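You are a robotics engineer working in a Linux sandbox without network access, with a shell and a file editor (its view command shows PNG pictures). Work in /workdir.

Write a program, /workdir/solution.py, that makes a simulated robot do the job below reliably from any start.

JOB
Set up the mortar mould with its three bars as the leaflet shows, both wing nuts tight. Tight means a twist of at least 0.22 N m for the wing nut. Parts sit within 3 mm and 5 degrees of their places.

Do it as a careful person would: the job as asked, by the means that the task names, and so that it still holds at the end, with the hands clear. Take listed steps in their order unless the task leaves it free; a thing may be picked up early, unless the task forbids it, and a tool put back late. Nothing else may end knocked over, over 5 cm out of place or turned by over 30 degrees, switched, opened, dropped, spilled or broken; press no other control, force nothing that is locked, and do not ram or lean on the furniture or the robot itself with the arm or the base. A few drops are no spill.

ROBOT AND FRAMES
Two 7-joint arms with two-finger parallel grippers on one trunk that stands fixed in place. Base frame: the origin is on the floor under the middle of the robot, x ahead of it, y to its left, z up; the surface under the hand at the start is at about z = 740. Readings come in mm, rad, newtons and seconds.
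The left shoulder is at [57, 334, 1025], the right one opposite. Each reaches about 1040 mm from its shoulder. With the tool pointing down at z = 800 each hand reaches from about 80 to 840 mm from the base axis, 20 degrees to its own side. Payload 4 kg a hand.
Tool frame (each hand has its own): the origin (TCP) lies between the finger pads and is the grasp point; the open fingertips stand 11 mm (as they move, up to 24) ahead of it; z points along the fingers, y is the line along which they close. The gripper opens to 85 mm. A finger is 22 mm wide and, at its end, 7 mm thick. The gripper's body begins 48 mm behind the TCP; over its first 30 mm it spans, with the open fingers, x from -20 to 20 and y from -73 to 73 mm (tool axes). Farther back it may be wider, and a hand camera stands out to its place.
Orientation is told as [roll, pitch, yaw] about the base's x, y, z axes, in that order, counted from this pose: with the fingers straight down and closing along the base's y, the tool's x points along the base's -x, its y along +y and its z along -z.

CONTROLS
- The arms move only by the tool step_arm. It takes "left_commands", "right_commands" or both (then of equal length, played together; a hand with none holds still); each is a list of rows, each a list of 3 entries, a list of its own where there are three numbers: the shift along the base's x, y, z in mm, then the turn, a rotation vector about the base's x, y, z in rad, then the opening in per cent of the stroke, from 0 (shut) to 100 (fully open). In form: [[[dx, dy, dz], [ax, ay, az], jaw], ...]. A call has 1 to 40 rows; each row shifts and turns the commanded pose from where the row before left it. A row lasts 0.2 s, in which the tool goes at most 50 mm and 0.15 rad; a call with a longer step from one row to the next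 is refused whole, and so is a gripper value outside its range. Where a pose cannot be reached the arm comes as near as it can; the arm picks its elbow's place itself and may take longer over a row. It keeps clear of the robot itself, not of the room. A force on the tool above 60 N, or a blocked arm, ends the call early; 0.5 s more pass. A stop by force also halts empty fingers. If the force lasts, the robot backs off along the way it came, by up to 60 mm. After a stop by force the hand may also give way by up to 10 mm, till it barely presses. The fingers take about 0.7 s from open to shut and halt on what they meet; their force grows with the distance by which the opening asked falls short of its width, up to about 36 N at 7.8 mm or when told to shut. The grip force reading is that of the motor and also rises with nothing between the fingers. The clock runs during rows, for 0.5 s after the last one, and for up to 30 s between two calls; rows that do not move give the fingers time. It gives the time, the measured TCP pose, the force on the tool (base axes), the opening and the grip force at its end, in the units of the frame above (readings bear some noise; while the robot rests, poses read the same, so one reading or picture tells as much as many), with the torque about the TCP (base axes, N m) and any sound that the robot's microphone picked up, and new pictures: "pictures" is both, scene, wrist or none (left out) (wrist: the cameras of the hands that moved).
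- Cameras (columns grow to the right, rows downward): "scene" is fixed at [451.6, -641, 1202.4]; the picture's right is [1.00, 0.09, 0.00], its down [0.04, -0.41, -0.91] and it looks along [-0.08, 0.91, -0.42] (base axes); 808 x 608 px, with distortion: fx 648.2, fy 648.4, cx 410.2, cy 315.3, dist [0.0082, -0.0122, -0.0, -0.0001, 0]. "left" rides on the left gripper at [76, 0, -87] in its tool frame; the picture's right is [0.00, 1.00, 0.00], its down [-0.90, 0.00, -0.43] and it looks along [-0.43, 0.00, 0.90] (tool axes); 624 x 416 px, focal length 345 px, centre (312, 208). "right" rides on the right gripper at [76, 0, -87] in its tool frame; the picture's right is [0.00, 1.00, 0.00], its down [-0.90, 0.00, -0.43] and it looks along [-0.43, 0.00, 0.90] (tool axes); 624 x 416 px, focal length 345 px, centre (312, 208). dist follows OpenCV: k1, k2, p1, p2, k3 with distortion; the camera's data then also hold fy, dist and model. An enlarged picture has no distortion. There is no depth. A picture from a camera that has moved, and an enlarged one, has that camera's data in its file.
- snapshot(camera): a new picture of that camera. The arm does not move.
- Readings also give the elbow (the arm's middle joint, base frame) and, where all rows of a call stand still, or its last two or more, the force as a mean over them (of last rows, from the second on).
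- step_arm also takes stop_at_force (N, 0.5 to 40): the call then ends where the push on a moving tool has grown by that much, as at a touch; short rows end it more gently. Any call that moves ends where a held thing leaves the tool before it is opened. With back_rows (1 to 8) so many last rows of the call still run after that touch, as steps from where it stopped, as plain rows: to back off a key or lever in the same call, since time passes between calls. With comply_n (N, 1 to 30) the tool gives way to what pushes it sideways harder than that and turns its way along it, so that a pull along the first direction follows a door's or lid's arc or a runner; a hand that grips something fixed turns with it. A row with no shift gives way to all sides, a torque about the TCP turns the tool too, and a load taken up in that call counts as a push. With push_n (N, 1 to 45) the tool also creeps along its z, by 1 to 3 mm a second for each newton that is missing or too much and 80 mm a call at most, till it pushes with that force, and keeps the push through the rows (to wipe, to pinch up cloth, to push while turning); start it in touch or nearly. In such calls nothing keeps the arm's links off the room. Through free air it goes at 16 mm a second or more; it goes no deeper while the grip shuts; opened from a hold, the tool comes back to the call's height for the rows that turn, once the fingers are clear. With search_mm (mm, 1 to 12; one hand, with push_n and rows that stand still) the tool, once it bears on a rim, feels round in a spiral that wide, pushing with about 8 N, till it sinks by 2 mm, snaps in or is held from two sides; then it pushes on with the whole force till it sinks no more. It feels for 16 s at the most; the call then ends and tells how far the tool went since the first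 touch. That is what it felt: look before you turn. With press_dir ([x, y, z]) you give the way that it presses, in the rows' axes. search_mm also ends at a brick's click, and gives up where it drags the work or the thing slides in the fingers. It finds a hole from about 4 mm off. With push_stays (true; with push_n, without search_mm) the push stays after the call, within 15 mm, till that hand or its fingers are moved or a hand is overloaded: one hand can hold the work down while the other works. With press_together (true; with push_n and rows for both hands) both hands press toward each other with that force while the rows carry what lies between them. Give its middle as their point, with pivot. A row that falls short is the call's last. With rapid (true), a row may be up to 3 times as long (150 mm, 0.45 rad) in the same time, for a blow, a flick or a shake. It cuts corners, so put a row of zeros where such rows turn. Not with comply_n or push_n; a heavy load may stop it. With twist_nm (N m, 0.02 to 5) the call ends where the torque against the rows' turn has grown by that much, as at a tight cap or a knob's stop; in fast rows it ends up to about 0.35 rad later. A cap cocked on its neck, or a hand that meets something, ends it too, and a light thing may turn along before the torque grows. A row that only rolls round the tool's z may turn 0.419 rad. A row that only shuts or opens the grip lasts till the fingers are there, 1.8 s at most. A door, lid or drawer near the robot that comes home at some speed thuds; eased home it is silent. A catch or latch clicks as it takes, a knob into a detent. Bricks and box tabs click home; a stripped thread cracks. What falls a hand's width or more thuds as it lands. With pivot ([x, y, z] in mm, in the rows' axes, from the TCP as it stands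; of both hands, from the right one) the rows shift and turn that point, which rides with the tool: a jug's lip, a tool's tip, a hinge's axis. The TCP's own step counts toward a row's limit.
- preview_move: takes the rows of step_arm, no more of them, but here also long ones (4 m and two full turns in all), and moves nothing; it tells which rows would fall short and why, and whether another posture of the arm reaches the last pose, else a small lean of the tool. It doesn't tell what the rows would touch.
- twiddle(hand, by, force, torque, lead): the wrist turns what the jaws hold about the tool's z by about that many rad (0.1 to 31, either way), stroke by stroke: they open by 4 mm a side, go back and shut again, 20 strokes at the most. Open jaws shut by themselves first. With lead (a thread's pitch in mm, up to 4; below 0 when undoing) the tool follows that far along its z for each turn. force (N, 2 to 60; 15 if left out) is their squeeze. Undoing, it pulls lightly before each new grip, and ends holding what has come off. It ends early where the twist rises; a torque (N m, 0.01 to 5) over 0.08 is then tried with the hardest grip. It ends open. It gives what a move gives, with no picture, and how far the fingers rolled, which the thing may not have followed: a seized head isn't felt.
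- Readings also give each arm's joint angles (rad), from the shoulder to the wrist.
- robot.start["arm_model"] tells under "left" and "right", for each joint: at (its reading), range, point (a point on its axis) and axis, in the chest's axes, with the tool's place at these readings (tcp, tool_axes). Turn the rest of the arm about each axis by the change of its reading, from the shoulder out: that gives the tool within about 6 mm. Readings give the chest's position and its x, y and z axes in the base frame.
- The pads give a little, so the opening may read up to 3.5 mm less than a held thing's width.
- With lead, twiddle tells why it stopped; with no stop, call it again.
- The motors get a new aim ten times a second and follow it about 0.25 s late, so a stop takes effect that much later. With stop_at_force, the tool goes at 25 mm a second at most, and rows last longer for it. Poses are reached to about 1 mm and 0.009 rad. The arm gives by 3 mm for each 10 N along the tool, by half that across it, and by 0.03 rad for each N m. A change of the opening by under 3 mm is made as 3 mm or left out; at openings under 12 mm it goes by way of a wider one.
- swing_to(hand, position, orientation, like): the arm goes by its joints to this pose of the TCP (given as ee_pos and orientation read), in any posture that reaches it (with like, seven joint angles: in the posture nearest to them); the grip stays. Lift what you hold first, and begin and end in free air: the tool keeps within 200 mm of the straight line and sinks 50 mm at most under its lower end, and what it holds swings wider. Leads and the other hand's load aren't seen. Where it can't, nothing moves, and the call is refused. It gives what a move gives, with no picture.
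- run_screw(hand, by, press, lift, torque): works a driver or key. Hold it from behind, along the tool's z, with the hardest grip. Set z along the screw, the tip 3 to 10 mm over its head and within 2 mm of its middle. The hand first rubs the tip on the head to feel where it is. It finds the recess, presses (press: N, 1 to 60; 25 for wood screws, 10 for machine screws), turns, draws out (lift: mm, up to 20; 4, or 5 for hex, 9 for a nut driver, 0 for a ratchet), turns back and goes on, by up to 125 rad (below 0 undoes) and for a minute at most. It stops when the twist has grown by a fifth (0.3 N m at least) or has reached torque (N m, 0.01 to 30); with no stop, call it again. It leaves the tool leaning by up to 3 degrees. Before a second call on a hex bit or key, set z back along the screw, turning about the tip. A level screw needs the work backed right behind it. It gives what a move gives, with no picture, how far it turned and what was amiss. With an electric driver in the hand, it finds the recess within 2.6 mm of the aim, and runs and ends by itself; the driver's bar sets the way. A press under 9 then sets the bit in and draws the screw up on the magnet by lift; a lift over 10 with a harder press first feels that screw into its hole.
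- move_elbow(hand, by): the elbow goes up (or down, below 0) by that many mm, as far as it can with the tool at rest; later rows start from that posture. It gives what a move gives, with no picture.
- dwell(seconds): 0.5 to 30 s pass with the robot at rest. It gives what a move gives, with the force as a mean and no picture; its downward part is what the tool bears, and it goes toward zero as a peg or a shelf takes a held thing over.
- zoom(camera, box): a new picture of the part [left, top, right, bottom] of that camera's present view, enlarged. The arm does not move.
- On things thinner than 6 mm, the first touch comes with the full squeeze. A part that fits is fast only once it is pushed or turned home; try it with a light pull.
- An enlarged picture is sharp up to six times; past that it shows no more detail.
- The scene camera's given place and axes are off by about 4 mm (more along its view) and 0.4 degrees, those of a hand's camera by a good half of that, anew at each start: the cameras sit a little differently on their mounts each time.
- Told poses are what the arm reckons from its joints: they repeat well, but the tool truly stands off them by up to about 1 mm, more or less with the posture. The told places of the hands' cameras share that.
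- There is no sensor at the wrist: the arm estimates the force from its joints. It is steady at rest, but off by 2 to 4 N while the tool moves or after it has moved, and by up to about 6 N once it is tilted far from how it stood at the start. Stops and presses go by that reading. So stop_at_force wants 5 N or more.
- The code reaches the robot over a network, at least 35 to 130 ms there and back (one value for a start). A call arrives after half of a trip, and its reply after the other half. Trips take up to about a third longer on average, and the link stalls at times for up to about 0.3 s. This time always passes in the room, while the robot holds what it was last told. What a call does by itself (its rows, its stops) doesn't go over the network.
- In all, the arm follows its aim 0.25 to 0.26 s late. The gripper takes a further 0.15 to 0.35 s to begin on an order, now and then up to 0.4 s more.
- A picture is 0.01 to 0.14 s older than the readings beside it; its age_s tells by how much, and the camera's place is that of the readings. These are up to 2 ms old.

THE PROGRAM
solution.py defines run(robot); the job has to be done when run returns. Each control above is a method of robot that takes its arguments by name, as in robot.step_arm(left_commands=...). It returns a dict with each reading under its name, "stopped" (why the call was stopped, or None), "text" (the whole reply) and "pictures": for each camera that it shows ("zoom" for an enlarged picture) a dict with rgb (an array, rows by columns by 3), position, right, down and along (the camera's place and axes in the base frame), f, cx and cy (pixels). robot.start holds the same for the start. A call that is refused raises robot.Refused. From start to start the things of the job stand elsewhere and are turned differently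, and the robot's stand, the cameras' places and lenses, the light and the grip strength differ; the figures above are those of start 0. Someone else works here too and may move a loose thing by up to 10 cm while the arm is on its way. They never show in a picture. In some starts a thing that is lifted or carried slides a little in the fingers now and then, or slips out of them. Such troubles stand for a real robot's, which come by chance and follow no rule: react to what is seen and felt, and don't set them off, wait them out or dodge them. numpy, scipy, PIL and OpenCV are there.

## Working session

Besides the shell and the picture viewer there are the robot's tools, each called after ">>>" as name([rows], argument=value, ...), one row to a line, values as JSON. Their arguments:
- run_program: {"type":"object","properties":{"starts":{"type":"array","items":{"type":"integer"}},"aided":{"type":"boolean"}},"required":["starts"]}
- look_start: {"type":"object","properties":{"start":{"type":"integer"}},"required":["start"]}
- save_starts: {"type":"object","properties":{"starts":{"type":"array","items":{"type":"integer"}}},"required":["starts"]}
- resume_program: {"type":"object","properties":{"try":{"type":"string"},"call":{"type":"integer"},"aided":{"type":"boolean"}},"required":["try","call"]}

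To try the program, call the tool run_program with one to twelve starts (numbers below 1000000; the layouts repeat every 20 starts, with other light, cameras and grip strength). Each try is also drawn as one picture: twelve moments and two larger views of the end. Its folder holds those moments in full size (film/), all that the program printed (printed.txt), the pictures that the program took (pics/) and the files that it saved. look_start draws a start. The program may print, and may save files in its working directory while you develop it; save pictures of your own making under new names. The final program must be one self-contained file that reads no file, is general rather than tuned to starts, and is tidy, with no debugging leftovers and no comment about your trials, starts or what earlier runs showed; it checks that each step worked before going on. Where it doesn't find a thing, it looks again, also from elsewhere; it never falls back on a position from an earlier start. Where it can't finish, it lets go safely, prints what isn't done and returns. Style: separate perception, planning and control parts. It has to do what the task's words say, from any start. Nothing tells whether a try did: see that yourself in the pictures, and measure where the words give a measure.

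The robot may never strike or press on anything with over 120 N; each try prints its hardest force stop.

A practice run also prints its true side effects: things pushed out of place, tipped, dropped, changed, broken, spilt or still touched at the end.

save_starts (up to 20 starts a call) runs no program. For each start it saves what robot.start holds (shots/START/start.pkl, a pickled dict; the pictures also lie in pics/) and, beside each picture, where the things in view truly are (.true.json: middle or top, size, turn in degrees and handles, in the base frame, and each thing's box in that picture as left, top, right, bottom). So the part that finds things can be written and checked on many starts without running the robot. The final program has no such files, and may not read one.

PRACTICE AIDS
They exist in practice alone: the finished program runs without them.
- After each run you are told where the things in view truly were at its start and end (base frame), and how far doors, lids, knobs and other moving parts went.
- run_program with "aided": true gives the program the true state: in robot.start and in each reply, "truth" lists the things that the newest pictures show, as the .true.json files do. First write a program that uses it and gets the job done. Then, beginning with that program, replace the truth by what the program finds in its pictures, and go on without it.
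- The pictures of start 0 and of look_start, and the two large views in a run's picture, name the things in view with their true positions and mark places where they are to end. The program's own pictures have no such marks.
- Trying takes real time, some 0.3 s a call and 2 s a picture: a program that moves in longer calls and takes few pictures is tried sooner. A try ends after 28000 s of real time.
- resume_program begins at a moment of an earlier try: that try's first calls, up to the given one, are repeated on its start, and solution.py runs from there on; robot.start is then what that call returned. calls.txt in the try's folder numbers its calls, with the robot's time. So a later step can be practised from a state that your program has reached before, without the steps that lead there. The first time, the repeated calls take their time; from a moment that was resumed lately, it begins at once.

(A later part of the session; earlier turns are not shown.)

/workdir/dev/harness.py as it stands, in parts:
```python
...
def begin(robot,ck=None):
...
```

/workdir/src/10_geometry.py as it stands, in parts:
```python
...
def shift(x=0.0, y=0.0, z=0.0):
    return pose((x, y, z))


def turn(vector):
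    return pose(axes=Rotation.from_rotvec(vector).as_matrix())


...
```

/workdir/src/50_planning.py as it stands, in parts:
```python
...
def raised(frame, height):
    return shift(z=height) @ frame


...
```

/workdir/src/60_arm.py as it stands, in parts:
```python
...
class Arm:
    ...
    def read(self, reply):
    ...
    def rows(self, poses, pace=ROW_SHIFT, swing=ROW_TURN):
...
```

>>> run_program(starts=[0,1,7,8,9,10])

```text
start 0: the program ran to its end; ended at 1391 s after 598 calls; force stops 0; side effects: none; picture: runs/025_start0/film.png
truly, at the start (base frame, mm): mould base middle [516.0, 250.0, 788.0], turned -84.0 degrees; grooved wall middle [373.0, 548.0, 760.0], turned -71.0 degrees; grooved wall middle [444.0, 570.0, 760.0], turned -94.0 degrees; brass divider middle [323.0, 109.0, 766.0], turned -89.0 degrees; brass divider middle [324.0, 65.0, 766.0], turned -89.0 degrees; brass divider middle [324.0, 21.0, 766.0], turned -89.0 degrees; brass divider middle [325.0, -23.0, 766.0], turned -89.0 degrees; red hopper frame middle [610.0, 574.0, 748.0], turned -88.0 degrees; blue bar guide middle [419.0, 248.0, 746.0], turned -90.0 degrees; black collared bar middle [595.0, -29.0, 788.0], turned -97.0 degrees; yellow collared bar middle [588.0, -83.0, 788.0], turned -97.0 degrees; black collared bar middle [602.0, 26.0, 788.0], turned -97.0 degrees; wing nut middle [391.0, 83.0, 748.0], turned 108.0 degrees; wing nut middle [370.0, -115.0, 748.0], turned -126.0 degrees; bar holder middle [595.0, -29.0, 756.0], turned -97.0 degrees; leaflet middle [825.0, 236.0, 873.0], turned -81.0 degrees
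truly, at the end (base frame, mm): mould base middle [517.0, 250.0, 788.0], turned -84.0 degrees; grooved wall middle [543.0, 253.0, 772.0], turned 96.0 degrees; grooved wall middle [491.0, 247.0, 772.0], turned -84.0 degrees; brass divider middle [510.0, 322.0, 772.0], turned -84.0 degrees; brass divider middle [515.0, 274.0, 772.0], turned -84.0 degrees; brass divider middle [519.0, 226.0, 772.0], turned -84.0 degrees; brass divider middle [523.0, 178.0, 772.0], turned -84.0 degrees; red hopper frame middle [517.0, 250.0, 800.0], turned -85.0 degrees; blue bar guide middle [517.0, 250.0, 814.0], turned -85.0 degrees; black collared bar middle [512.0, 297.0, 804.0], turned -95.0 degrees; yellow collared bar middle [517.0, 250.0, 804.0], turned 8.0 degrees; black collared bar middle [522.0, 202.0, 804.0], turned -85.0 degrees; wing nut middle [506.0, 360.0, 830.0], turned 34.0 degrees; wing nut middle [527.0, 141.0, 830.0], turned 80.0 degrees
Setback with a wall on its pins: the left arm stopped: the wall slipped out.
Setback with a wall on its pins: the left arm stopped: the wall slipped out.
The mould is set up.

start 1: the program ran to its end; ended at 1433 s after 600 calls; force stops 0; side effects: none; picture: runs/025_start1/film.png
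truly, at the start (base frame, mm): mould base middle [537.0, 61.0, 788.0], turned -90.0 degrees; grooved wall middle [449.0, 318.0, 760.0], turned -29.0 degrees; grooved wall middle [337.0, 364.0, 760.0], turned 92.0 degrees; brass divider middle [395.0, -122.0, 766.0], turned -75.0 degrees; brass divider middle [406.0, -165.0, 766.0], turned -75.0 degrees; brass divider middle [418.0, -207.0, 766.0], turned -75.0 degrees; brass divider middle [429.0, -250.0, 766.0], turned -75.0 degrees; red hopper frame middle [609.0, 395.0, 748.0], turned -105.0 degrees; blue bar guide middle [384.0, 98.0, 746.0], turned -104.0 degrees; black collared bar middle [546.0, -182.0, 788.0], turned -60.0 degrees; yellow collared bar middle [573.0, -229.0, 788.0], turned -60.0 degrees; black collared bar middle [518.0, -134.0, 788.0], turned -60.0 degrees; wing nut middle [472.0, -331.0, 748.0], turned -96.0 degrees; wing nut middle [319.0, -84.0, 748.0], turned -120.0 degrees; divider holder middle [412.0, -186.0, 749.0], turned -75.0 degrees; bar holder middle [546.0, -182.0, 756.0], turned -60.0 degrees
truly, at the end (base frame, mm): mould base middle [537.0, 61.0, 788.0], turned -90.0 degrees; grooved wall middle [511.0, 61.0, 772.0], turned -90.0 degrees; grooved wall middle [563.0, 61.0, 772.0], turned 90.0 degrees; brass divider middle [537.0, 37.0, 772.0], turned -90.0 degrees; brass divider middle [537.0, -11.0, 772.0], turned -90.0 degrees; brass divider middle [537.0, 84.0, 772.0], turned -90.0 degrees; brass divider middle [537.0, 133.0, 772.0], turned 90.0 degrees; red hopper frame middle [537.0, 61.0, 800.0], turned -90.0 degrees; blue bar guide middle [537.0, 61.0, 814.0], turned -90.0 degrees; black collared bar middle [536.0, 108.0, 804.0], turned 0.0 degrees; yellow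 collared bar middle [537.0, 61.0, 804.0], turned 120.0 degrees; black collared bar middle [537.0, 13.0, 804.0], turned -87.0 degrees; wing nut middle [537.0, 171.0, 830.0], turned 18.0 degrees; wing nut middle [537.0, -49.0, 830.0], turned 88.0 degrees; steel thumb nut middle [615.0, -555.0, 747.0], turned -90.0 degrees; lifting eye middle [685.0, -560.0, 764.0], turned -90.0 degrees
Setback with a wing nut on its stud: the right arm stopped: the wing nut slipped out.
Setback with a wing nut on its stud: the fingers missed the wing nut.
Setback with a wing nut on its stud: the left arm stopped: out of reach.
Setback with the black bar in its hole: the right arm stopped: the black bar slipped out.
The mould is set up.

start 7: the program ran to its end; ended at 1303 s after 568 calls; force stops 0; side effects: none; picture: runs/025_start7/film.png
truly, at the start (base frame, mm): mould base middle [453.0, 48.0, 788.0], turned 177.0 degrees; grooved wall middle [671.0, 489.0, 760.0], turned 172.0 degrees; grooved wall middle [512.0, 390.0, 760.0], turned -94.0 degrees; brass divider middle [382.0, -84.0, 766.0], turned -69.0 degrees; brass divider middle [397.0, -125.0, 766.0], turned -69.0 degrees; brass divider middle [413.0, -166.0, 766.0], turned -69.0 degrees; brass divider middle [429.0, -207.0, 766.0], turned -69.0 degrees; red hopper frame middle [616.0, 323.0, 748.0], turned -93.0 degrees; blue bar guide middle [440.0, 246.0, 746.0], turned 106.0 degrees; black collared bar middle [566.0, -121.0, 788.0], turned -76.0 degrees; yellow collared bar middle [579.0, -175.0, 788.0], turned -76.0 degrees; black collared bar middle [553.0, -68.0, 788.0], turned -76.0 degrees; wing nut middle [620.0, -240.0, 748.0], turned 73.0 degrees; wing nut middle [622.0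, 6.0, 748.0], turned 26.0 degrees; divider holder middle [405.0, -145.0, 749.0], turned -69.0 degrees; bar holder middle [566.0, -121.0, 756.0], turned -76.0 degrees
truly, at the end (base frame, mm): mould base middle [453.0, 48.0, 788.0], turned 177.0 degrees; grooved wall middle [452.0, 22.0, 772.0], turned -3.0 degrees; grooved wall middle [454.0, 74.0, 772.0], turned 177.0 degrees; brass divider middle [429.0, 49.0, 772.0], turned -3.0 degrees; brass divider middle [477.0, 46.0, 772.0], turned -3.0 degrees; brass divider middle [381.0, 51.0, 772.0], turned -3.0 degrees; red hopper frame middle [453.0, 47.0, 800.0], turned -3.0 degrees; blue bar guide middle [452.0, 47.0, 814.0], turned 177.0 degrees; yellow collared bar middle [453.0, 47.0, 804.0], turned 89.0 degrees; black collared bar middle [501.0, 45.0, 804.0], turned 58.0 degrees; wing nut middle [563.0, 42.0, 830.0], turned 153.0 degrees; divider holder middle [405.0, -145.0, 749.0], turned -69.0 degrees
The mould is set up.

start 8: the program ran to its end; ended at 685 s after 291 calls; force stops 0; side effects: none; picture: runs/025_start8/film.png
truly, at the start (base frame, mm): mould base middle [623.0, 96.0, 788.0], turned -71.0 degrees; grooved wall middle [421.0, 417.0, 760.0], turned 95.0 degrees; grooved wall middle [468.0, 322.0, 760.0], turned -96.0 degrees; brass divider middle [427.0, -117.0, 766.0], turned -82.0 degrees; brass divider middle [434.0, -160.0, 766.0], turned -82.0 degrees; brass divider middle [440.0, -204.0, 766.0], turned -82.0 degrees; brass divider middle [446.0, -247.0, 766.0], turned -82.0 degrees; red hopper frame middle [731.0, 407.0, 748.0], turned -163.0 degrees; blue bar guide middle [438.0, 79.0, 746.0], turned -84.0 degrees; black collared bar middle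 [655.0, -186.0, 788.0], turned -92.0 degrees; yellow collared bar middle [652.0, -241.0, 788.0], turned -92.0 degrees; black collared bar middle [657.0, -131.0, 788.0], turned -92.0 degrees; wing nut middle [369.0, 113.0, 748.0], turned -133.0 degrees; wing nut middle [519.0, -137.0, 748.0], turned 7.0 degrees; divider holder middle [437.0, -182.0, 749.0], turned -82.0 degrees; bar holder middle [655.0, -186.0, 756.0], turned -92.0 degrees
truly, at the end (base frame, mm): mould base middle [623.0, 96.0, 788.0], turned -71.0 degrees; grooved wall middle [648.0, 104.0, 772.0], turned 109.0 degrees; grooved wall middle [598.0, 88.0, 772.0], turned -71.0 degrees; brass divider middle [632.0, 73.0, 772.0], turned -72.0 degrees; brass divider middle [646.0, 28.0, 772.0], turned -71.0 degrees; brass divider middle [616.0, 119.0, 772.0], turned -71.0 degrees; brass divider middle [600.0, 164.0, 772.0], turned 108.0 degrees; red hopper frame middle [624.0, 96.0, 800.0], turned -71.0 degrees; blue bar guide middle [623.0, 97.0, 814.0], turned -71.0 degrees; yellow collared bar middle [652.0, -241.0, 788.0], turned -92.0 degrees; black collared bar middle [657.0, -131.0, 788.0], turned -92.0 degrees; wing nut middle [441.0, 99.0, 748.0], turned -172.0 degrees; wing nut middle [521.0, -135.0, 748.0], turned 5.0 degrees; steel thumb nut middle [665.0, -555.0, 747.0], turned -90.0 degrees; divider holder middle [437.0, -183.0, 749.0], turned -82.0 degrees; lifting eye middle [735.0, -560.0, 764.0], turned -90.0 degrees
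Setback with a wing nut on its stud: the right arm stopped: out of reach.
Setback with a wing nut on its stud: the right arm stopped: out of reach.
Setback with a wing nut on its stud: the fingers missed the wing nut.
Setback with a wing nut on its stud: the fingers missed the wing nut.
Setback with a wing nut on its stud: the fingers missed the wing nut.
Not done: a wing nut on its stud; a wing nut on its stud; both wing nuts tight; the black bar in its hole; the yellow bar in its hole; the black bar in its hole

start 9: the program ran to its end; ended at 1226 s after 556 calls; force stops 0; side effects: none; picture: runs/025_start9/film.png
truly, at the start (base frame, mm): mould base middle [454.0, 136.0, 788.0], turned -116.0 degrees; grooved wall middle [404.0, 391.0, 760.0], turned -97.0 degrees; grooved wall middle [475.0, 432.0, 760.0], turned -94.0 degrees; brass divider middle [326.0, -54.0, 766.0], turned -70.0 degrees; brass divider middle [341.0, -96.0, 766.0], turned -70.0 degrees; brass divider middle [356.0, -137.0, 766.0], turned -70.0 degrees; brass divider middle [371.0, -178.0, 766.0], turned -70.0 degrees; red hopper frame middle [641.0, 488.0, 748.0], turned -163.0 degrees; blue bar guide middle [304.0, 127.0, 746.0], turned -88.0 degrees; black collared bar middle [628.0, -65.0, 788.0], turned -83.0 degrees; yellow collared bar middle [635.0, -119.0, 788.0], turned -83.0 degrees; black collared bar middle [621.0, -10.0, 788.0], turned -83.0 degrees; wing nut middle [455.0, -83.0, 748.0], turned 65.0 degrees; wing nut middle [689.0, -194.0, 748.0], turned -40.0 degrees; divider holder middle [349.0, -116.0, 749.0], turned -70.0 degrees; bar holder middle [628.0, -65.0, 756.0], turned -83.0 degrees
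truly, at the end (base frame, mm): mould base middle [454.0, 136.0, 788.0], turned -116.0 degrees; grooved wall middle [477.0, 125.0, 772.0], turned 64.0 degrees; grooved wall middle [430.0, 148.0, 772.0], turned -116.0 degrees; brass divider middle [423.0, 71.0, 772.0], turned -116.0 degrees; brass divider middle [464.0, 158.0, 772.0], turned -116.0 degrees; brass divider middle [444.0, 115.0, 772.0], turned -116.0 degrees; brass divider middle [485.0, 201.0, 772.0], turned -116.0 degrees; red hopper frame middle [454.0, 136.0, 800.0], turned -116.0 degrees; blue bar guide middle [453.0, 136.0, 814.0], turned -116.0 degrees; black collared bar middle [432.0, 93.0, 804.0], turned -115.0 degrees; yellow collared bar middle [453.0, 136.0, 804.0], turned -114.0 degrees; black collared bar middle [474.0, 179.0, 804.0], turned -116.0 degrees; wing nut middle [406.0, 37.0, 830.0], turned 49.0 degrees; wing nut middle [501.0, 236.0, 830.0], turned 12.0 degrees
The mould is set up.

start 10: the program ran to its end; ended at 451 s after 173 calls; force stops 0; side effects: none; picture: runs/025_start10/film.png
truly, at the start (base frame, mm): mould base middle [495.0, 144.0, 788.0], turned 175.0 degrees; grooved wall middle [494.0, 256.0, 760.0], turned -6.0 degrees; grooved wall middle [452.0, 418.0, 760.0], turned 84.0 degrees; brass divider middle [496.0, -169.0, 766.0], turned -98.0 degrees; brass divider middle [491.0, -212.0, 766.0], turned -98.0 degrees; brass divider middle [485.0, -256.0, 766.0], turned -98.0 degrees; brass divider middle [479.0, -300.0, 766.0], turned -98.0 degrees; red hopper frame middle [586.0, 446.0, 748.0], turned -116.0 degrees; blue bar guide middle [323.0, 250.0, 746.0], turned 94.0 degrees; black collared bar middle [601.0, -82.0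, 788.0], turned -70.0 degrees; yellow collared bar middle [620.0, -134.0, 788.0], turned -70.0 degrees; black collared bar middle [582.0, -30.0, 788.0], turned -70.0 degrees; wing nut middle [472.0, -93.0, 748.0], turned 86.0 degrees; wing nut middle [670.0, 149.0, 748.0], turned -114.0 degrees; divider holder middle [488.0, -234.0, 749.0], turned -98.0 degrees; bar holder middle [601.0, -82.0, 756.0], turned -70.0 degrees
truly, at the end (base frame, mm): mould base middle [495.0, 144.0, 788.0], turned 175.0 degrees; grooved wall middle [493.0, 118.0, 772.0], turned -5.0 degrees; grooved wall middle [497.0, 170.0, 772.0], turned 175.0 degrees; brass divider middle [548.0, 56.0, 760.0], turned -33.0 degrees; brass divider middle [491.0, -212.0, 766.0], turned -98.0 degrees; brass divider middle [485.0, -256.0, 766.0], turned -98.0 degrees; brass divider middle [479.0, -300.0, 766.0], turned -98.0 degrees; red hopper frame middle [586.0, 446.0, 748.0], turned -116.0 degrees; blue bar guide middle [323.0, 250.0, 746.0], turned 94.0 degrees; black collared bar middle [601.0, -82.0, 788.0], turned -70.0 degrees; yellow collared bar middle [620.0, -134.0, 788.0], turned -70.0 degrees; black collared bar middle [582.0, -30.0, 788.0], turned -70.0 degrees; wing nut middle [472.0, -93.0, 748.0], turned 86.0 degrees; wing nut middle [670.0, 149.0, 748.0], turned -114.0 degrees; divider holder middle [488.0, -234.0, 749.0], turned -98.0 degrees
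Setback with a divider in its grooves: the left arm stopped: the divider slipped out.
Setback with a divider in its grooves: the fingers missed the divider.
Setback with a divider in its grooves: the fingers missed the divider.
Setback with a divider in its grooves: the fingers missed the divider.
Setback with a divider in its grooves: the fingers missed the divider.
Not done: a divider in its grooves; a divider in its grooves; a divider in its grooves; a divider in its grooves; the hopper frame; the bar guide; a wing nut on its stud; a wing nut on its stud; both wing nuts tight; the black bar in its hole; the yellow bar in its hole; the black bar in its hole
```

```bash
cd /workdir && W=220 ./lg runs/025_start8 | sed -n '/== 8/,$p'
```

```text
183 406s == 8 a wing nut on its stud
183 406s plan 0.0s none wing nut/wing nut
183 406s plan 0.3s wing nut right 1.92 grip[-0.0 17.5 26.3 | 180.0 -50.0 -90.0] 3
183 406s plan 0.0s wing nut right 2.02 grip[0.0 0.0 27.4 | 180.0 0.0 180.0] 0
186 416s #96 follow wing nut sup 0.68 n225 [ 0.2 -1.3 -0.7 0. -11.7 -0.1]
188 419s #97 follow wing nut sup 0.68 n221 [ 0.1 0.3 -0.9 -0. -11.1 -0.2]
191 424s picked F[ 0.6 -1.3 0.8] M[0.06 0.15 0.03] op39.8 q7 -0.59
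192 432s ! step_arm None ['right hand out of reach, approached as far as the arm can: row 33 (row 33: joint 5, 7 at its end (1 is at the shoulder); short by 11.0 mm and 0.087 rad)'] [432.1, 99.2, 802.4] [1.5, -0.5, 0.2] 
192 432s PRINT Setback with a wing nut on its stud: the right arm stopped: out of reach.
194 440s #98 follow_load wing nut sup 0.78 n192 [ 0.3 0.9 2. -19.9 -0.8 0.5]
194 440s #99 follow_load wing nut sup 0.78 n192 [ 0.3 0.9 2. -19.3 -0.8 0.5]
196 442s #100 follow_load wing nut sup 0.80 n193 [ 0. 0. 0.3 -1.3 -0.5 0.1]
196 442s #101 follow_load wing nut sup 0.79 n194 [ 0. 0. 0.2 -0.4 -0.4 0.1]
200 448s set down wing nut [518.0 -123.9 747.5 | 90.0 0.0 7.5]
203 456s plan 0.0s none wing nut/wing nut
203 456s plan 0.2s wing nut right 2.05 grip[0.0 17.5 26.3 | -180.0 -50.0 -90.0] 3
203 456s plan 0.0s wing nut right 2.02 grip[0.0 0.0 27.4 | 180.0 0.0 180.0] 0
205 466s elbow {'hand': 'right', 'by': 19.291958427220834} [194.9, -2.2, 1250.9]
206 466s #102 follow wing nut sup 0.71 n225 [ 1.4 -0.8 -1.6 0. -6.3 0. ]
208 468s #103 follow wing nut sup 0.65 n221 [ 0.1 -0.8 -0.8 0.2 -10.2 -0.2]
211 474s picked F[ 0.5 -0.4 -0.1] M[-0.08 -0.15 0.14] op40.2 q7 0.64
212 482s ! step_arm None ['right hand out of reach, approached as far as the arm can: row 29 (row 29: the arm would meet the other arm; short by 5.0 mm and 0.087 rad)'] [367.8, 248.0, 802.7] [0.7, -0.8, 0.8] [1.138, 1.19
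212 482s PRINT Setback with a wing nut on its stud: the right arm stopped: out of reach.
214 491s elbow {'hand': 'right', 'by': 64.44944888741199} [202.9, 12.8, 1221.0]
215 491s #104 follow_load wing nut sup 0.72 n200 [-0.3 1.2 -0.4 13.6 0.4 -1.6]
215 491s #105 follow_load wing nut sup 0.76 n196 [ -0.3 1.3 1.1 -30.1 0.9 -0.5]
217 493s #106 follow_load wing nut sup 0.73 n201 [-0. 0. 0.2 1.5 -0. -1.2]
217 493s #107 follow_load wing nut sup 0.73 n201 [-0. 0. 0.2 1.6 -0. -1.2]
221 499s set down wing nut [378.2 104.6 746.8 | 90.0 0.0 -132.8]
224 506s plan 0.0s none wing nut/wing nut
224 506s plan 0.1s none wing nut/wing nut
224 506s plan 0.4s none wing nut/wing nut
224 506s drag wing nut [378.2 104.6 746.8 | 90.0 0.0 -132.8]
230 526s dragged to [418.2 104.6 746.8 | 90.0 0.0 -132.8]
236 544s revise2 edge 580.00 3 views; lost ['wing nut']
236 544s accept wing nut 0.40 [418 104 748] | rejected wing nut 0.07 wing nut 0.06 wing nut 0.05
236 544s revised in 0s; lost []
236 544s plan 0.0s none wing nut/wing nut
236 544s plan 0.3s wing nut right 2.03 grip[0.0 17.5 26.3 | -180.0 -50.0 -90.0] 7
236 544s plan 0.0s wing nut right 1.23 grip[0.0 0.0 27.4 | 180.0 0.0 180.0] 0
239 561s #108 follow wing nut sup 0.48 n223 [-0.4 0. 0.5 0.1 -2.5 0.1]
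241 563s #109 follow wing nut sup 0.56 n220 [ 0.5 -0.3 -1.6 -0.2 6.4 0. ]
243 568s PRINT Setback with a wing nut on its stud: the fingers missed the wing nut.
255 596s elbow {'hand': 'left', 'by': 37.73601640027789} [238.0, 312.0, 1406.1]
256 596s revise3 edge 580.00 3 views; lost ['wing nut']
256 596s accept wing nut 0.36 [418 94 748] | rejected wing nut 0.07 wing nut 0.06 wing nut 0.06
256 596s revised in 0s; lost []
256 596s plan 0.0s none wing nut/wing nut
256 596s plan 0.1s wing nut right 2.16 grip[-0.0 17.5 26.3 | -180.0 -50.0 -90.0] 7
256 596s plan 0.0s wing nut right 1.23 grip[0.0 0.0 27.4 | 180.0 0.0 180.0] 0
260 614s #110 follow wing nut sup 0.50 n226 [ 0.1 -0.3 -1. -0. -12.7 -0.1]
262 617s #111 follow wing nut sup 0.54 n221 [ 0.1 0. -0. -0.1 -6. 0. ]
264 621s PRINT Setback with a wing nut on its stud: the fingers missed the wing nut.
276 648s elbow {'hand': 'left', 'by': 45.414448813438185} [245.0, 303.8, 1402.2]
277 648s revise4 edge 580.00 3 views; lost ['wing nut']
277 648s accept wing nut 0.43 [434 98 748] | rejected wing nut 0.08 wing nut 0.07 wing nut 0.07
277 648s revised in 0s; lost []
277 648s plan 0.0s none wing nut/wing nut
277 648s plan 0.3s wing nut right 2.06 grip[0.0 17.5 26.3 | -180.0 -50.0 -90.0] 7
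277 648s plan 0.0s wing nut right 1.23 grip[0.0 0.0 27.4 | 180.0 0.0 180.0] 0
280 666s elbow {'hand': 'right', 'by': 17.028512220686565} [223.1, -37.0, 1279.1]
281 666s #112 follow wing nut sup 0.50 n225 [-0. -0.2 -1. -0.1 -7.5 -0. ]
283 669s #113 follow wing nut sup 0.51 n217 [ 0.2 -0.1 -0.3 -0.2 -4.7 0. ]
285 673s PRINT Setback with a wing nut on its stud: the fingers missed the wing nut.
291 684s PRINT Not done: a wing nut on its stud; a wing nut on its stud; both wing nuts tight; the black bar in its hole; the yellow bar in its hole; the black bar in its hole
291 684s cpu 40.63 elbow y 486.10 edge 580.00
```

```bash
cd /workdir && W=220 ./lg runs/025_start10 | sed -n '/== 2/,$p'
```

```text
60 160s == 2 a divider in its grooves
60 160s plan 0.2s divider left 0.35 grip[0.0 0.0 51.5 | 180.0 0.0 -90.0] 0
62 166s #28 follow divider sup 0.67 n54 [ 0.8 0.6 -0. -5.4 5.4 -16.3]
64 169s #29 follow divider sup 0.74 n78 [ 0.1 -0.8 -0.2 -4.6 4.5 4.1]
67 175s picked F[ 0.5 0.5 -2.7] M[0.1 0.15 0.13] op8.1 q7 -0.73
68 179s ! step_arm stopped in row 19 (left hand): the held thing left the tool; the commanded pose is now the measured one [] [553.6, 83.3, 862.7] [-0.5, -0.8, 1.5] False
68 179s PRINT Setback with a divider in its grooves: the left arm stopped: the divider slipped out.
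80 211s elbow {'hand': 'left', 'by': 36.7973213494231} [322.8, 265.0, 1347.0]
81 211s revise2 edge 585.00 3 views; lost ['divider']
81 211s accept divider 0.46 [ 496 -170 746] | rejected divider 0.77 divider 0.00 divider 0.00
81 211s revised in 0s; lost []
81 211s plan 0.2s divider left 0.38 grip[0.0 0.0 51.5 | 180.0 0.0 -90.0] 0
83 219s #30 follow divider sup 0.59 n54 [ 1.1 0.1 0. -0.6 7.7 -10.2]
85 222s #31 follow divider sup 0.59 n73 [ 0. -1.1 -0. 6.7 6.1 3.3]
87 226s PRINT Setback with a divider in its grooves: the fingers missed the divider.
99 256s revise3 edge 585.00 3 views; lost ['divider']
99 256s accept divider 0.33 [ 495 -169 746] | rejected divider 0.83 divider 0.83 divider 0.81
99 256s revised in 0s; lost []
99 256s plan 0.2s divider left 0.28 grip[0.0 0.0 51.5 | 180.0 0.0 -90.0] 0
102 270s #32 follow divider sup 0.59 n54 [ 0.7 -0.3 -0. 1.1 5. -6.3]
104 273s #33 follow divider sup 0.58 n76 [-0. -0.7 -0. 4.6 6.6 4.3]
106 277s PRINT Setback with a divider in its grooves: the fingers missed the divider.
118 307s revise4 edge 585.00 3 views; lost ['divider']
118 307s accept divider 0.29 [ 497 -170 746] | rejected divider 0.88 divider 0.84 divider 0.84
118 307s revised in 0s; lost []
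118 307s plan 0.2s divider left 0.36 grip[0.0 0.0 51.5 | 180.0 0.0 -90.0] 0
121 321s #34 follow divider sup 0.62 n54 [ 0.5 -0.1 0. 0.9 3.7 -3.4]
123 324s #35 follow divider sup 0.59 n85 [ 0.2 -0.5 0. 1.5 11.1 15.3]
125 328s PRINT Setback with a divider in its grooves: the fingers missed the divider.
137 359s revise5 edge 585.00 3 views; lost ['divider']
137 359s accept | rejected divider 0.85 divider 0.82 divider 0.78
137 359s accept | rejected divider 0.41 divider 0.37 divider 0.32
137 359s revised in 1s; lost ['divider']
159 416s revise6 edge 585.00 10 views; lost ['divider']
159 416s accept divider 0.33 [ 496 -171 746] | rejected divider 0.88 divider 0.88 divider 0.83
159 416s revised in 1s; lost []
159 416s plan 0.2s divider left 0.40 grip[0.0 3.4 53.0 | 180.0 -10.0 -90.0] 0
163 432s #36 follow divider sup 0.61 n45 [ 1.9 -0.4 -0. 3. 22.5 9.5]
165 435s #37 follow divider sup 0.65 n54 [ 0.3 0. 0. -0.5 1.8 -4.4]
167 439s PRINT Setback with a divider in its grooves: the fingers missed the divider.
173 451s PRINT Not done: a divider in its grooves; a divider in its grooves; a divider in its grooves; a divider in its grooves; the hopper frame; the bar guide; a wing nut on its stud; a wing nut on its stud; both wing 
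173 451s cpu 33.83 elbow y 472.00 edge 585.00
```

```bash
cd /workdir && cat dev/mont.py; cat > /tmp/m.py <<'E'
import sys,cv2,numpy as np
d=sys.argv[1];ims=[]
for n in sys.argv[2:]:
    im=cv2.imread(f'{d}/dbg/{int(n):03d}.jpg');im=cv2.resize(im,(780,520));cv2.putText(im,n,(5,20),0,.7,(0,0,255),2);ims.append(im)
if len(ims)%2:ims.append(ims[0]*0)
cv2.imwrite('/tmp/a.png',np.vstack([np.hstack(ims[i:i+2]) for i in range(0,len(ims),2)]))
E
python3 /tmp/m.py runs/025_start8 103 108 109 111
```

```text
import sys,cv2,numpy as np
def mont(out,ims,cols=2,w=None):
    ims=[cv2.imread(i) if isinstance(i,str) else i for i in ims]
    if w: ims=[cv2.resize(i,(w,int(i.shape[0]*w/i.shape[1])),interpolation=cv2.INTER_AREA if i.shape[1]>w else cv2.INTER_CUBIC) for i in ims]
    H=max(i.shape[0] for i in ims);W=max(i.shape[1] for i in ims)
    rows=(len(ims)+cols-1)//cols
    o=np.zeros((rows*H,cols*W,3),np.uint8)
    for k,i in enumerate(ims):
        o[k//cols*H:k//cols*H+i.shape[0],k%cols*W:k%cols*W+i.shape[1]]=i
    cv2.imwrite(out,o)
if __name__=='__main__':
    mont(sys.argv[1],sys.argv[4:],int(sys.argv[2]),int(sys.argv[3]) or None)
```

View /tmp/a.png

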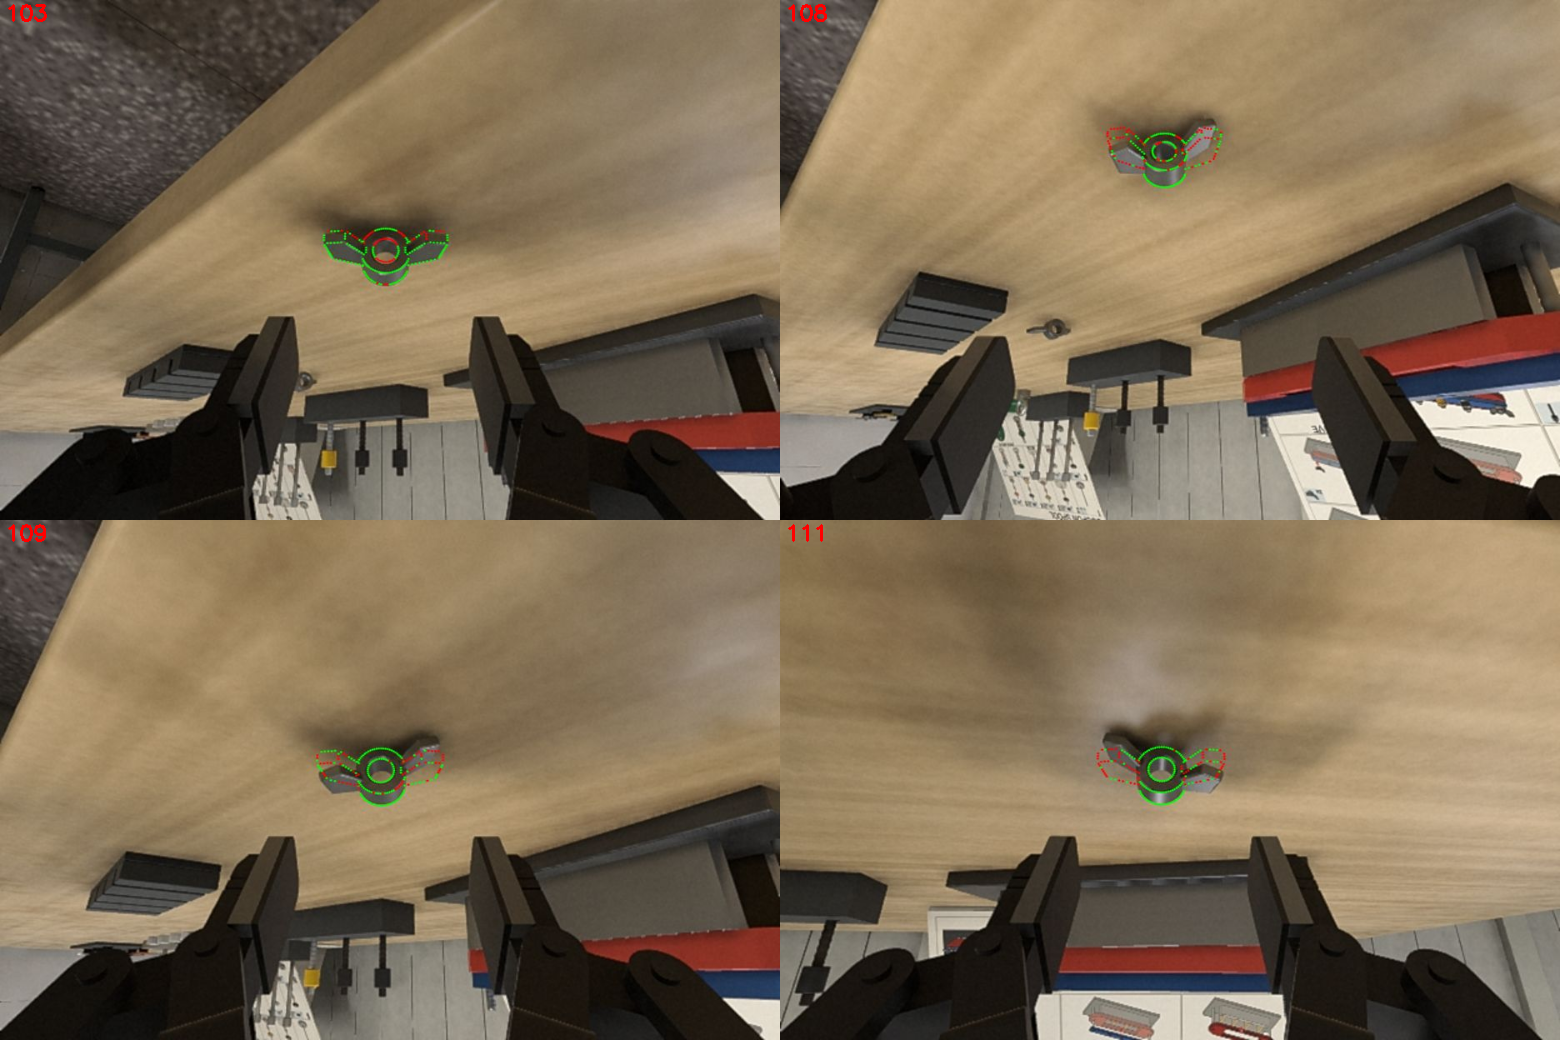

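```bash
cd /workdir && W=200 ./lg runs/025_start1 | sed -n '/== 8/,$p' | grep -v 'follow_load\|follow_mould' | head -120
```

```text
190 432s == 8 a wing nut on its stud
190 432s plan 0.0s none wing nut/wing nut
190 432s plan 0.1s wing nut right 1.97 grip[0.0 17.5 26.3 | 180.0 -50.0 -90.0] 14
190 432s plan 0.0s wing nut right 0.00 grip[0.0 0.0 27.4 | 180.0 0.0 -0.0] 0
192 438s #99 follow wing nut sup 0.68 n224 [-0.1 -0.8 -1.5 0. 15.8 0.1]
194 441s #100 follow wing nut sup 0.74 n222 [-0. 0. -1.1 -0. 6.5 -0. ]
197 447s picked F[-0.9 -0.4 -0.8] M[ 0.02 -0.16 -0.06] op40.0 q7 0.25
198 451s ! step_arm stopped in row 19 (right hand): the held thing left the tool; the commanded pose is now the measured one [] [310.3, 51.3, 802.9] [-1.6, 0.3, 1.1] False
198 451s PRINT Setback with a wing nut on its stud: the right arm stopped: the wing nut slipped out.
210 483s elbow {'hand': 'left', 'by': 86.3798078486588} [223.0, 283.1, 1410.0]
211 483s revise2 edge 580.00 3 views; lost ['wing nut']
211 483s accept wing nut 0.37 [350 23 749] | rejected wing nut 0.13 wing nut 0.12 wing nut 0.11
211 483s revised in 0s; lost []
211 483s plan 0.0s none wing nut/wing nut
211 483s plan 0.1s wing nut left 1.90 grip[0.0 17.5 26.3 | 180.0 -50.0 -90.0] 2
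211 483s plan 0.0s wing nut right 1.43 grip[0.0 0.0 27.4 | 180.0 0.0 180.0] 0
213 488s #101 follow wing nut sup 0.54 n226 [ 0.5 0.1 -0.7 -0. -0.5 -0. ]
215 490s #102 follow wing nut sup 0.60 n220 [-0.2 -0. -0.7 -0.1 -2.7 0. ]
217 495s PRINT Setback with a wing nut on its stud: the fingers missed the wing nut.
229 526s elbow {'hand': 'left', 'by': 83.5484060566088} [225.0, 257.0, 1404.9]
230 526s revise3 edge 580.00 3 views; lost ['wing nut']
230 526s accept | rejected wing nut 0.13 wing nut 0.11 wing nut 0.11
230 526s accept wing nut 0.37 [357 30 740] | rejected wing nut 0.10 wing nut 0.10 wing nut 0.10
230 526s revised in 1s; lost []
230 526s plan 0.0s wing nut right 0.03 grip[0.0 0.0 27.4 | 180.0 0.0 -0.0] 0
233 543s #103 follow wing nut sup 0.76 n173 [-1.4 0.5 -1.6 -0.1 -0.1 -8.9]
235 546s #104 follow wing nut sup 0.84 n180 [ -0.2 0.1 -0.3 0.1 0.1 -11.9]
238 551s picked F[-0.3 -0.9 0.3] M[ 0.11 0. -0.06] op16.6 q7 -0.36
246 564s inserted [-0.6 0.6 6. 1.8 3.5 -1.5] F[-1.2 0.4 2.5] M[-0.21 -0.1 -0.05] op16.6 q7 0.72
250 569s #112 above_seat wing nut sup 0.81 n195 [ -0.2 0.3 6.8 -1.3 0.2 -38.5]
250 569s #113 above_seat wing nut sup 0.72 n152 [-0.1 0.3 7. -1. 0.9 44.8]
250 569s #114 above_seat wing nut sup 0.73 n151 [ 0. 0.3 7. -0.7 1.1 -85.7]
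250 569s above_seat wing nut 6.85
255 585s twist 0.01 at 0.8 half-turns op48.3
257 590s elbow {'hand': 'right', 'by': 100.82019516743006} [344.1, -231.7, 1320.1]
261 601s twist 0.02 at 1.8 half-turns op47.7
263 607s elbow {'hand': 'right', 'by': 78.51578911602957} [343.1, -231.8, 1321.0]
267 617s twist -0.02 at 2.8 half-turns op48.0
269 623s elbow {'hand': 'right', 'by': 82.63800043371737} [339.0, -228.1, 1323.0]
272 630s twist 0.08 at 3.8 half-turns op48.0
274 636s elbow {'hand': 'right', 'by': 72.17539666567384} [343.9, -234.9, 1320.9]
277 644s twist 0.02 at 4.8 half-turns op48.0
279 650s elbow {'hand': 'right', 'by': 70.88377242053636} [342.2, -233.2, 1321.8]
282 658s twist 0.00 at 5.8 half-turns op48.0
284 663s elbow {'hand': 'right', 'by': 69.42302083528224} [342.8, -234.1, 1321.1]
287 671s twist -0.02 at 6.8 half-turns op48.0
289 676s elbow {'hand': 'right', 'by': 83.6715646799677} [338.8, -230.2, 1323.0]
292 686s twist -0.01 at 7.8 half-turns op48.0
294 692s elbow {'hand': 'right', 'by': 72.98474311448334} [337.9, -228.0, 1323.0]
297 701s twist 0.02 at 8.8 half-turns op48.0
299 706s elbow {'hand': 'right', 'by': 72.04913033665224} [343.0, -235.1, 1321.1]
302 714s twist 0.02 at 9.8 half-turns op48.0
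305 719s == 9 a wing nut on its stud
305 719s plan 0.0s none wing nut
305 719s plan 0.1s wing nut left 2.07 grip[0.0 16.0 29.3 | 180.0 40.0 90.0] 2
305 719s plan 0.0s wing nut right 3.11 grip[0.0 0.0 27.4 | 180.0 0.0 180.0] 0
308 732s #115 follow wing nut sup 0.78 n130 [-0.4 0.1 -0.3 -0.1 3.9 0. ]
310 734s #116 follow wing nut sup 0.77 n152 [ 0.1 -0.8 -0.5 -0.1 0.6 0. ]
313 741s picked F[-2.5 1.2 -0.8] M[ 0.22 -0.46 -0.16] op40.0 q7 -1.90
321 758s set down wing nut [360.0 -390.0 740.0 | 0.0 0.0 60.0]
321 758s plan 0.0s wing nut right 3.11 grip[0.0 0.0 27.4 | 180.0 0.0 180.0] 0
322 760s ! step_arm None ['left hand out of reach, approached as far as the arm can: row 4 (row 4: the arm would meet the other arm; short by 6.0 mm and 0.0 rad)'] [344.6, -381.9, 961.1] [-2.5, 0.9, 0
322 760s PRINT Setback with a wing nut on its stud: the left arm stopped: out of reach.
323 761s ! step_arm None ['left hand out of reach, approached as far as the arm can: row 1 (row 1: the arm would meet the other arm; short by 38.0 mm and 0.0 rad)'] [344.6, -382.3, 962.6] [-2.7, 0.4, 
325 768s plan 0.0s wing nut right 3.11 grip[0.0 0.0 27.4 | 180.0 0.0 180.0] 0
327 775s #121 follow wing nut sup 0.82 n193 [ -2.7 3. -1.5 0.2 -0. -12.9]
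329 778s #122 follow wing nut sup 0.80 n180 [-0.2 0. 0.1 0.1 -0.2 -5.3]
332 784s picked F[-1.2 -0.5 1. ] M[-0.05 -0.17 -0.01] op16.6 q7 -1.75
339 798s inserted [-0. -0.3 6.6 -2.7 1.2 -2. ] F[-0.1 1.1 1.3] M[-0.26 0.06 0.18] op16.6 q7 -2.38
343 803s #130 above_seat wing nut sup 0.90 n197 [ -0.1 -0.4 7.1 -2. -4. -68.1]
343 803s #131 above_seat wing nut sup 0.77 n152 [-0.2 -0.3 7. -0.5 -1.7 -8.2]
343 803s #132 above_seat wing nut sup 0.74 n156 [ -0.1 0.3 6.8 -1.8 0.1 -38.2]
343 803s #133 above_seat wing nut sup 0.90 n197 [ -0. 0.4 7.1 1.6 4.2 141. ]
343 803s above_seat wing nut 7.19
348 821s twist 0.06 at 0.7 half-turns op48.3
350 827s elbow {'hand': 'right', 'by': 20.620837253589926} [355.1, -81.9, 1194.0]
354 840s twist 0.02 at 1.7 half-turns op48.3
356 845s elbow {'hand': 'right', 'by': 20.518473740396033} [355.0, -82.9, 1194.9]
360 854s twist 0.04 at 2.7 half-turns op47.7
362 859s elbow {'hand': 'right', 'by': 20.09253156286823} [352.0, -80.9, 1197.1]
365 869s twist 0.00 at 3.7 half-turns op48.0
367 874s elbow {'hand': 'right', 'by': 17.987031988063066} [350.1, -79.1, 1198.0]
370 883s twist 0.09 at 4.7 half-turns op48.0
372 888s elbow {'hand': 'right', 'by': 20.82530443862224} [349.9, -80.1, 1200.0]
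375 896s twist 0.04 at 5.7 half-turns op48.0
377 901s elbow {'hand': 'right', 'by': 20.310103644674186} [353.0, -82.0, 1197.0]
380 908s twist -0.01 at 6.7 half-turns op48.0
382 914s elbow {'hand': 'right', 'by': 17.33453123873069} [351.0, -79.8, 1198.0]
385 922s twist 0.01 at 7.7 half-turns op48.0
387 928s elbow {'hand': 'right', 'by': 23.668962567214123} [351.8, -81.1, 1198.0]
393 939s twist 0.00 at 8.7 half-turns op48.0
395 945s elbow {'hand': 'right', 'by': 32.313256167757515} [381.9, -103.0, 1171.9]
399 953s twist 0.04 at 9.7 half-turns op48.0
402 958s == 10 both wing nuts tight
403 958s #135 above_seat wing nut sup 0.85 n140 [ -0.3 0.2 -1.2 1.4 -0.6 132.4]
403 958s #136 above_seat wing nut sup 0.85 n140 [ -0.2 0.2 -1.2 1.2 -0.6 -76.8]
403 958s above_seat wing nut -1.18
405 967s elbow {'hand': 'right', 'by': 26.9361460174041} [349.9, -87.9, 1209.9]
409 978s twist 0.03 at 0.2 half-turns op48.6
412 985s twist 0.00 at 0.5 half-turns op48.6
415 993s twist 0.06 at 0.8 half-turns op48.0
418 1001s twist -0.01 at 1.0 half-turns op48.0
420 1006s elbow {'hand': 'right', 'by': 25.094856143678157} [351.2, -77.8, 1194.9]
425 1017s twist 0.09 at 1.2 half-turns op48.0
428 1024s twist 0.06 at 1.5 half-turns op48.0
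431 1032s twist 0.01 at 1.7 half-turns op48.0
434 1039s twist 0.02 at 2.0 half-turns op48.0
436 1044s elbow {'hand': 'right', 'by': 20.273826772377546} [355.1, -82.9, 1196.1]
442 1056s twist 0.02 at 2.2 half-turns op48.0
445 1063s twist 0.08 at 2.5 half-turns op48.0
447 1070s ! step_arm stopped in row 13 (right hand): the torque grew by the amount asked; the commanded pose is now the measured one [] [537.5, 170.8, 847.6] [1.1, -0.5, 3.3] False
449 1073s twist 0.26 at 2.7 half-turns op48.0
451 1078s ! step_arm stopped in row 6 (right hand): the torque grew by the amount asked; the commanded pose is now the measured one [] [537.4, 170.9, 847.6] [-0.8, 0.5, 1.5] False
453 1081s twist 0.36 at 2.8 half-turns op48.3
455 1085s ! step_arm stopped in row 5 (right hand): the torque grew by the amount asked; the commanded pose is now the measured one [] [537.2, 170.9, 847.5] [-0.1, 0.5, 1.5] False
457 1088s twist 0.48 at 2.9 half-turns op48.3
462 1100s #138 above_seat wing nut sup 0.75 n196 [0.1 0.3 0.9 0.8 2.5 7. ]
462 1100s above_seat wing nut 0.95
466 1114s elbow {'hand': 'right', 'by': 90.37329717960229} [342.9, -234.0, 1320.9]
470 1124s twist 0.08 at 0.2 half-turns op48.3
```

```bash
cd /workdir && W=200 ./lg runs/025_start0 | sed -n '1,/== 2/p' | grep -v 'follow_load\|follow_mould' | head -70; for s in 0 7 9; do echo $s; W=200 ./lg runs/025_start$s | sed -n '/== 10/,/== 11/p' | grep twist | awk '{printf "%s@%s ", $4,$6}'; echo; done
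```

```text
0 0s == 0 a wall on its pins
21 64s elbow {'hand': 'right', 'by': 17.802024533274363} [321.0, -262.8, 1348.0]
24 67s revise1 edge 730.00 10 views; lost all
24 67s accept hopper frame 0.75 ; bar guide 0.73 ; mould base 0.65 ; wall 0.61 ; bar holder 0.58 ; wall 0.54 ; wing nut 0.45 ; divider holder 0.44 ; wing nut 0.42 | rejected bar holder 0.33 divider ho
24 67s accept divider 0.87 ; divider 0.84 ; divider 0.80 ; yellow bar 0.80 ; black bar 0.80 ; black bar 0.76 ; divider 0.72 | rejected black bar 0.00 yellow bar 0.00 yellow bar 0.00
24 67s revised in 24s; lost []
24 67s plan 0.4s wall left 0.07 grip[0.0 0.0 39.5 | 180.0 0.0 180.0] 0
29 109s #2 follow wall sup 0.90 n260 [ 0.4 0.1 -0. -0. 0.5 -0.4]
29 109s #3 follow wall sup 0.76 n258 [-0.5 -0.1 -0.2 0. -0.3 -0.6]
31 112s #4 follow wall sup 0.89 n244 [-0.2 -0.1 0.2 -0. 0.7 -0.3]
31 112s #5 follow wall sup 0.74 n244 [-0.6 0.1 -0.4 0. -0.5 -0.4]
34 117s picked F[ 0.2 0.3 -5.7] M[-0.01 0.05 0.13] op12.0 q7 -0.80
35 119s ! step_arm stopped in row 8 (left hand): the held thing left the tool; the commanded pose is now the measured one [] [462.6, 438.7, 871.7] [2.6, 0.6, 0.1] False
35 119s PRINT Setback with a wall on its pins: the left arm stopped: the wall slipped out.
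47 149s revise2 edge 730.00 3 views; lost ['wall']
47 149s accept wall 0.57 [455 503 739] | rejected wall 0.46 wall 0.10 wall 0.06
47 149s revised in 1s; lost []
47 149s plan 0.4s wall left 0.14 grip[0.0 0.0 39.5 | 180.0 0.0 180.0] 0
49 158s #6 follow wall sup 0.90 n263 [ 0.1 0.8 0.2 -0.1 0.2 -0.3]
49 158s #7 follow wall sup 0.77 n257 [-0.2 -0.8 0.3 0. -0.2 -0.2]
51 160s #8 follow wall sup 0.90 n238 [ 0.1 -0.7 0.4 0. 0.9 0.4]
51 160s #9 follow wall sup 0.75 n240 [-0.1 0.7 0.3 -0. -0.3 0.3]
54 166s picked F[ 0.9 0.6 -6.9] M[-0.01 -0.05 -0.1 ] op12.0 q7 -0.96
63 178s inserted [-0.3 0.2 0.5 2.6 6.2 2.8] F[ 1.4 0.8 -4.9] M[-0.42 0.12 0.1 ] op12.0 q7 -1.67
67 183s #17 above_seat wall sup 0.92 n260 [ 0.3 -0.1 0.4 -0. 0.1 1.7]
67 183s #18 above_seat wall sup 0.92 n260 [ 0.1 -0.1 0.8 -1.3 3.4 1.7]
67 183s above_seat wall 0.45
67 183s == 1 a wall on its pins
67 183s plan 0.2s wall left 0.42 grip[0.0 0.0 39.5 | 180.0 0.0 180.0] 0
69 187s #19 follow wall sup 0.90 n260 [ 0.4 0.3 0.5 -0. 0. -0.3]
69 187s #20 follow wall sup 0.77 n257 [-0.5 -0.3 0.4 0. -0.2 -0.3]
71 190s #21 follow wall sup 0.87 n244 [ 0.6 -0.1 -0.3 -0. 0.5 0.2]
71 190s #22 follow wall sup 0.74 n240 [-0.7 0.1 -0.4 0. -0.6 -0.2]
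74 195s picked F[ 1.3 1.2 -7. ] M[-0.06 0.1 -0.13] op12.0 q7 -1.02
75 204s ! step_arm stopped in row 40 (left hand): the held thing left the tool; the commanded pose is now the measured one [] [542.9, 252.3, 822.1] [1.1, 0.7, 0.8] False
75 204s PRINT Setback with a wall on its pins: the left arm stopped: the wall slipped out.
87 231s elbow {'hand': 'left', 'by': 28.61693532920836} [284.0, 369.9, 1379.0]
88 231s revise3 edge 730.00 3 views; lost ['wall']
88 231s accept | rejected wall 0.11 wall 0.10 wall 0.10
88 231s accept wall 0.84 [542 253 751] | rejected 
88 231s revised in 1s; lost []
89 231s #24 above_seat wall sup 0.81 n436 [ 0. 0. 0.7 0.6 -0.1 -1.4]
89 231s #25 above_seat wall sup 0.81 n436 [-0.2 0.1 1.4 1.5 6.6 -2.6]
89 231s above_seat wall 0.70
89 231s == 2 a divider in its grooves
0
0.04@0.2 0.01@0.5 0.00@0.7 0.02@0.9 0.01@1.1 0.11@1.3 -0.02@1.6 0.00@1.8 0.09@2.0 0.10@2.1 0.10@2.3 0.34@2.4 0.36@2.5 0.43@2.5 0.22@0.3 -0.16@0.5 0.04@0.7 0.03@1.0 0.05@1.3 0.05@1.5 0.05@1.7 0.05@2.0 0.10@2.3 0.12@2.5 0.15@2.7 0.17@2.8 0.15@3.0 0.60@3.0 0.57@0.2 
7
0.00@0.2 0.02@0.5 0.01@0.8 0.01@1.0 0.03@1.2 0.14@1.5 0.03@1.7 0.11@1.9 0.14@2.1 0.15@2.2 0.43@2.4 0.00@0.2 0.02@0.5 0.03@0.8 0.01@1.0 0.05@1.1 0.02@1.4 0.05@1.6 0.05@1.8 0.08@2.1 0.07@2.3 0.07@2.6 0.06@2.8 0.29@3.1 0.52@3.1 0.58@0.2 
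9
0.01@0.2 0.02@0.5 0.06@0.8 0.23@1.0 0.03@1.2 0.01@1.5 0.03@1.7 0.04@2.0 0.01@2.2 0.42@2.5 0.05@0.3 0.01@0.5 0.04@0.6 0.04@0.9 -0.07@1.1 -0.05@1.4 0.05@1.6 0.05@1.7 -0.04@2.0 0.12@2.2 0.16@2.5 0.24@2.6 0.18@2.6 0.42@2.7 0.58@0.2 
```

```bash
cd /workdir && grep -rl preview runs/*/calls.txt | head; grep -rn "preview" src_old1 src_old2 dev/*.py | head; ls dev; cat > solution.py <<'E'
exec(open('/workdir/dev/harness.py').read())
def run(robot):
    job=begin(robot);arm=job.arms['right']
    def pv(poses,**k):
        t=time.time();rows=arm.rows(poses,1e4,1.5)
        out=robot.preview_move(right_commands=rows)
        _print(len(rows),round(time.time()-t,2),{k:v for k,v in out.items() if k not in('pictures',) and not k.startswith(('left','right','chest'))},list(out))
    pv([raised(arm.aim,-100)])
    pv([raised(arm.aim,-100),shift(600,0,-100)@arm.aim,arm.aim])
    pv([shift(0,450,0)@arm.aim])
    pv([arm.aim@turn(a*Z) for a in(1,2,3,4,5)])
    pv([arm.aim@turn(-a*Z) for a in(1,2,3,4,5)])
E
```

```text
runs/005_start0/calls.txt
__pycache__
cal0.pkl
ed.py
harness.py
lib0.py
load.py
meas.py
mont.py
t_offline.py
```

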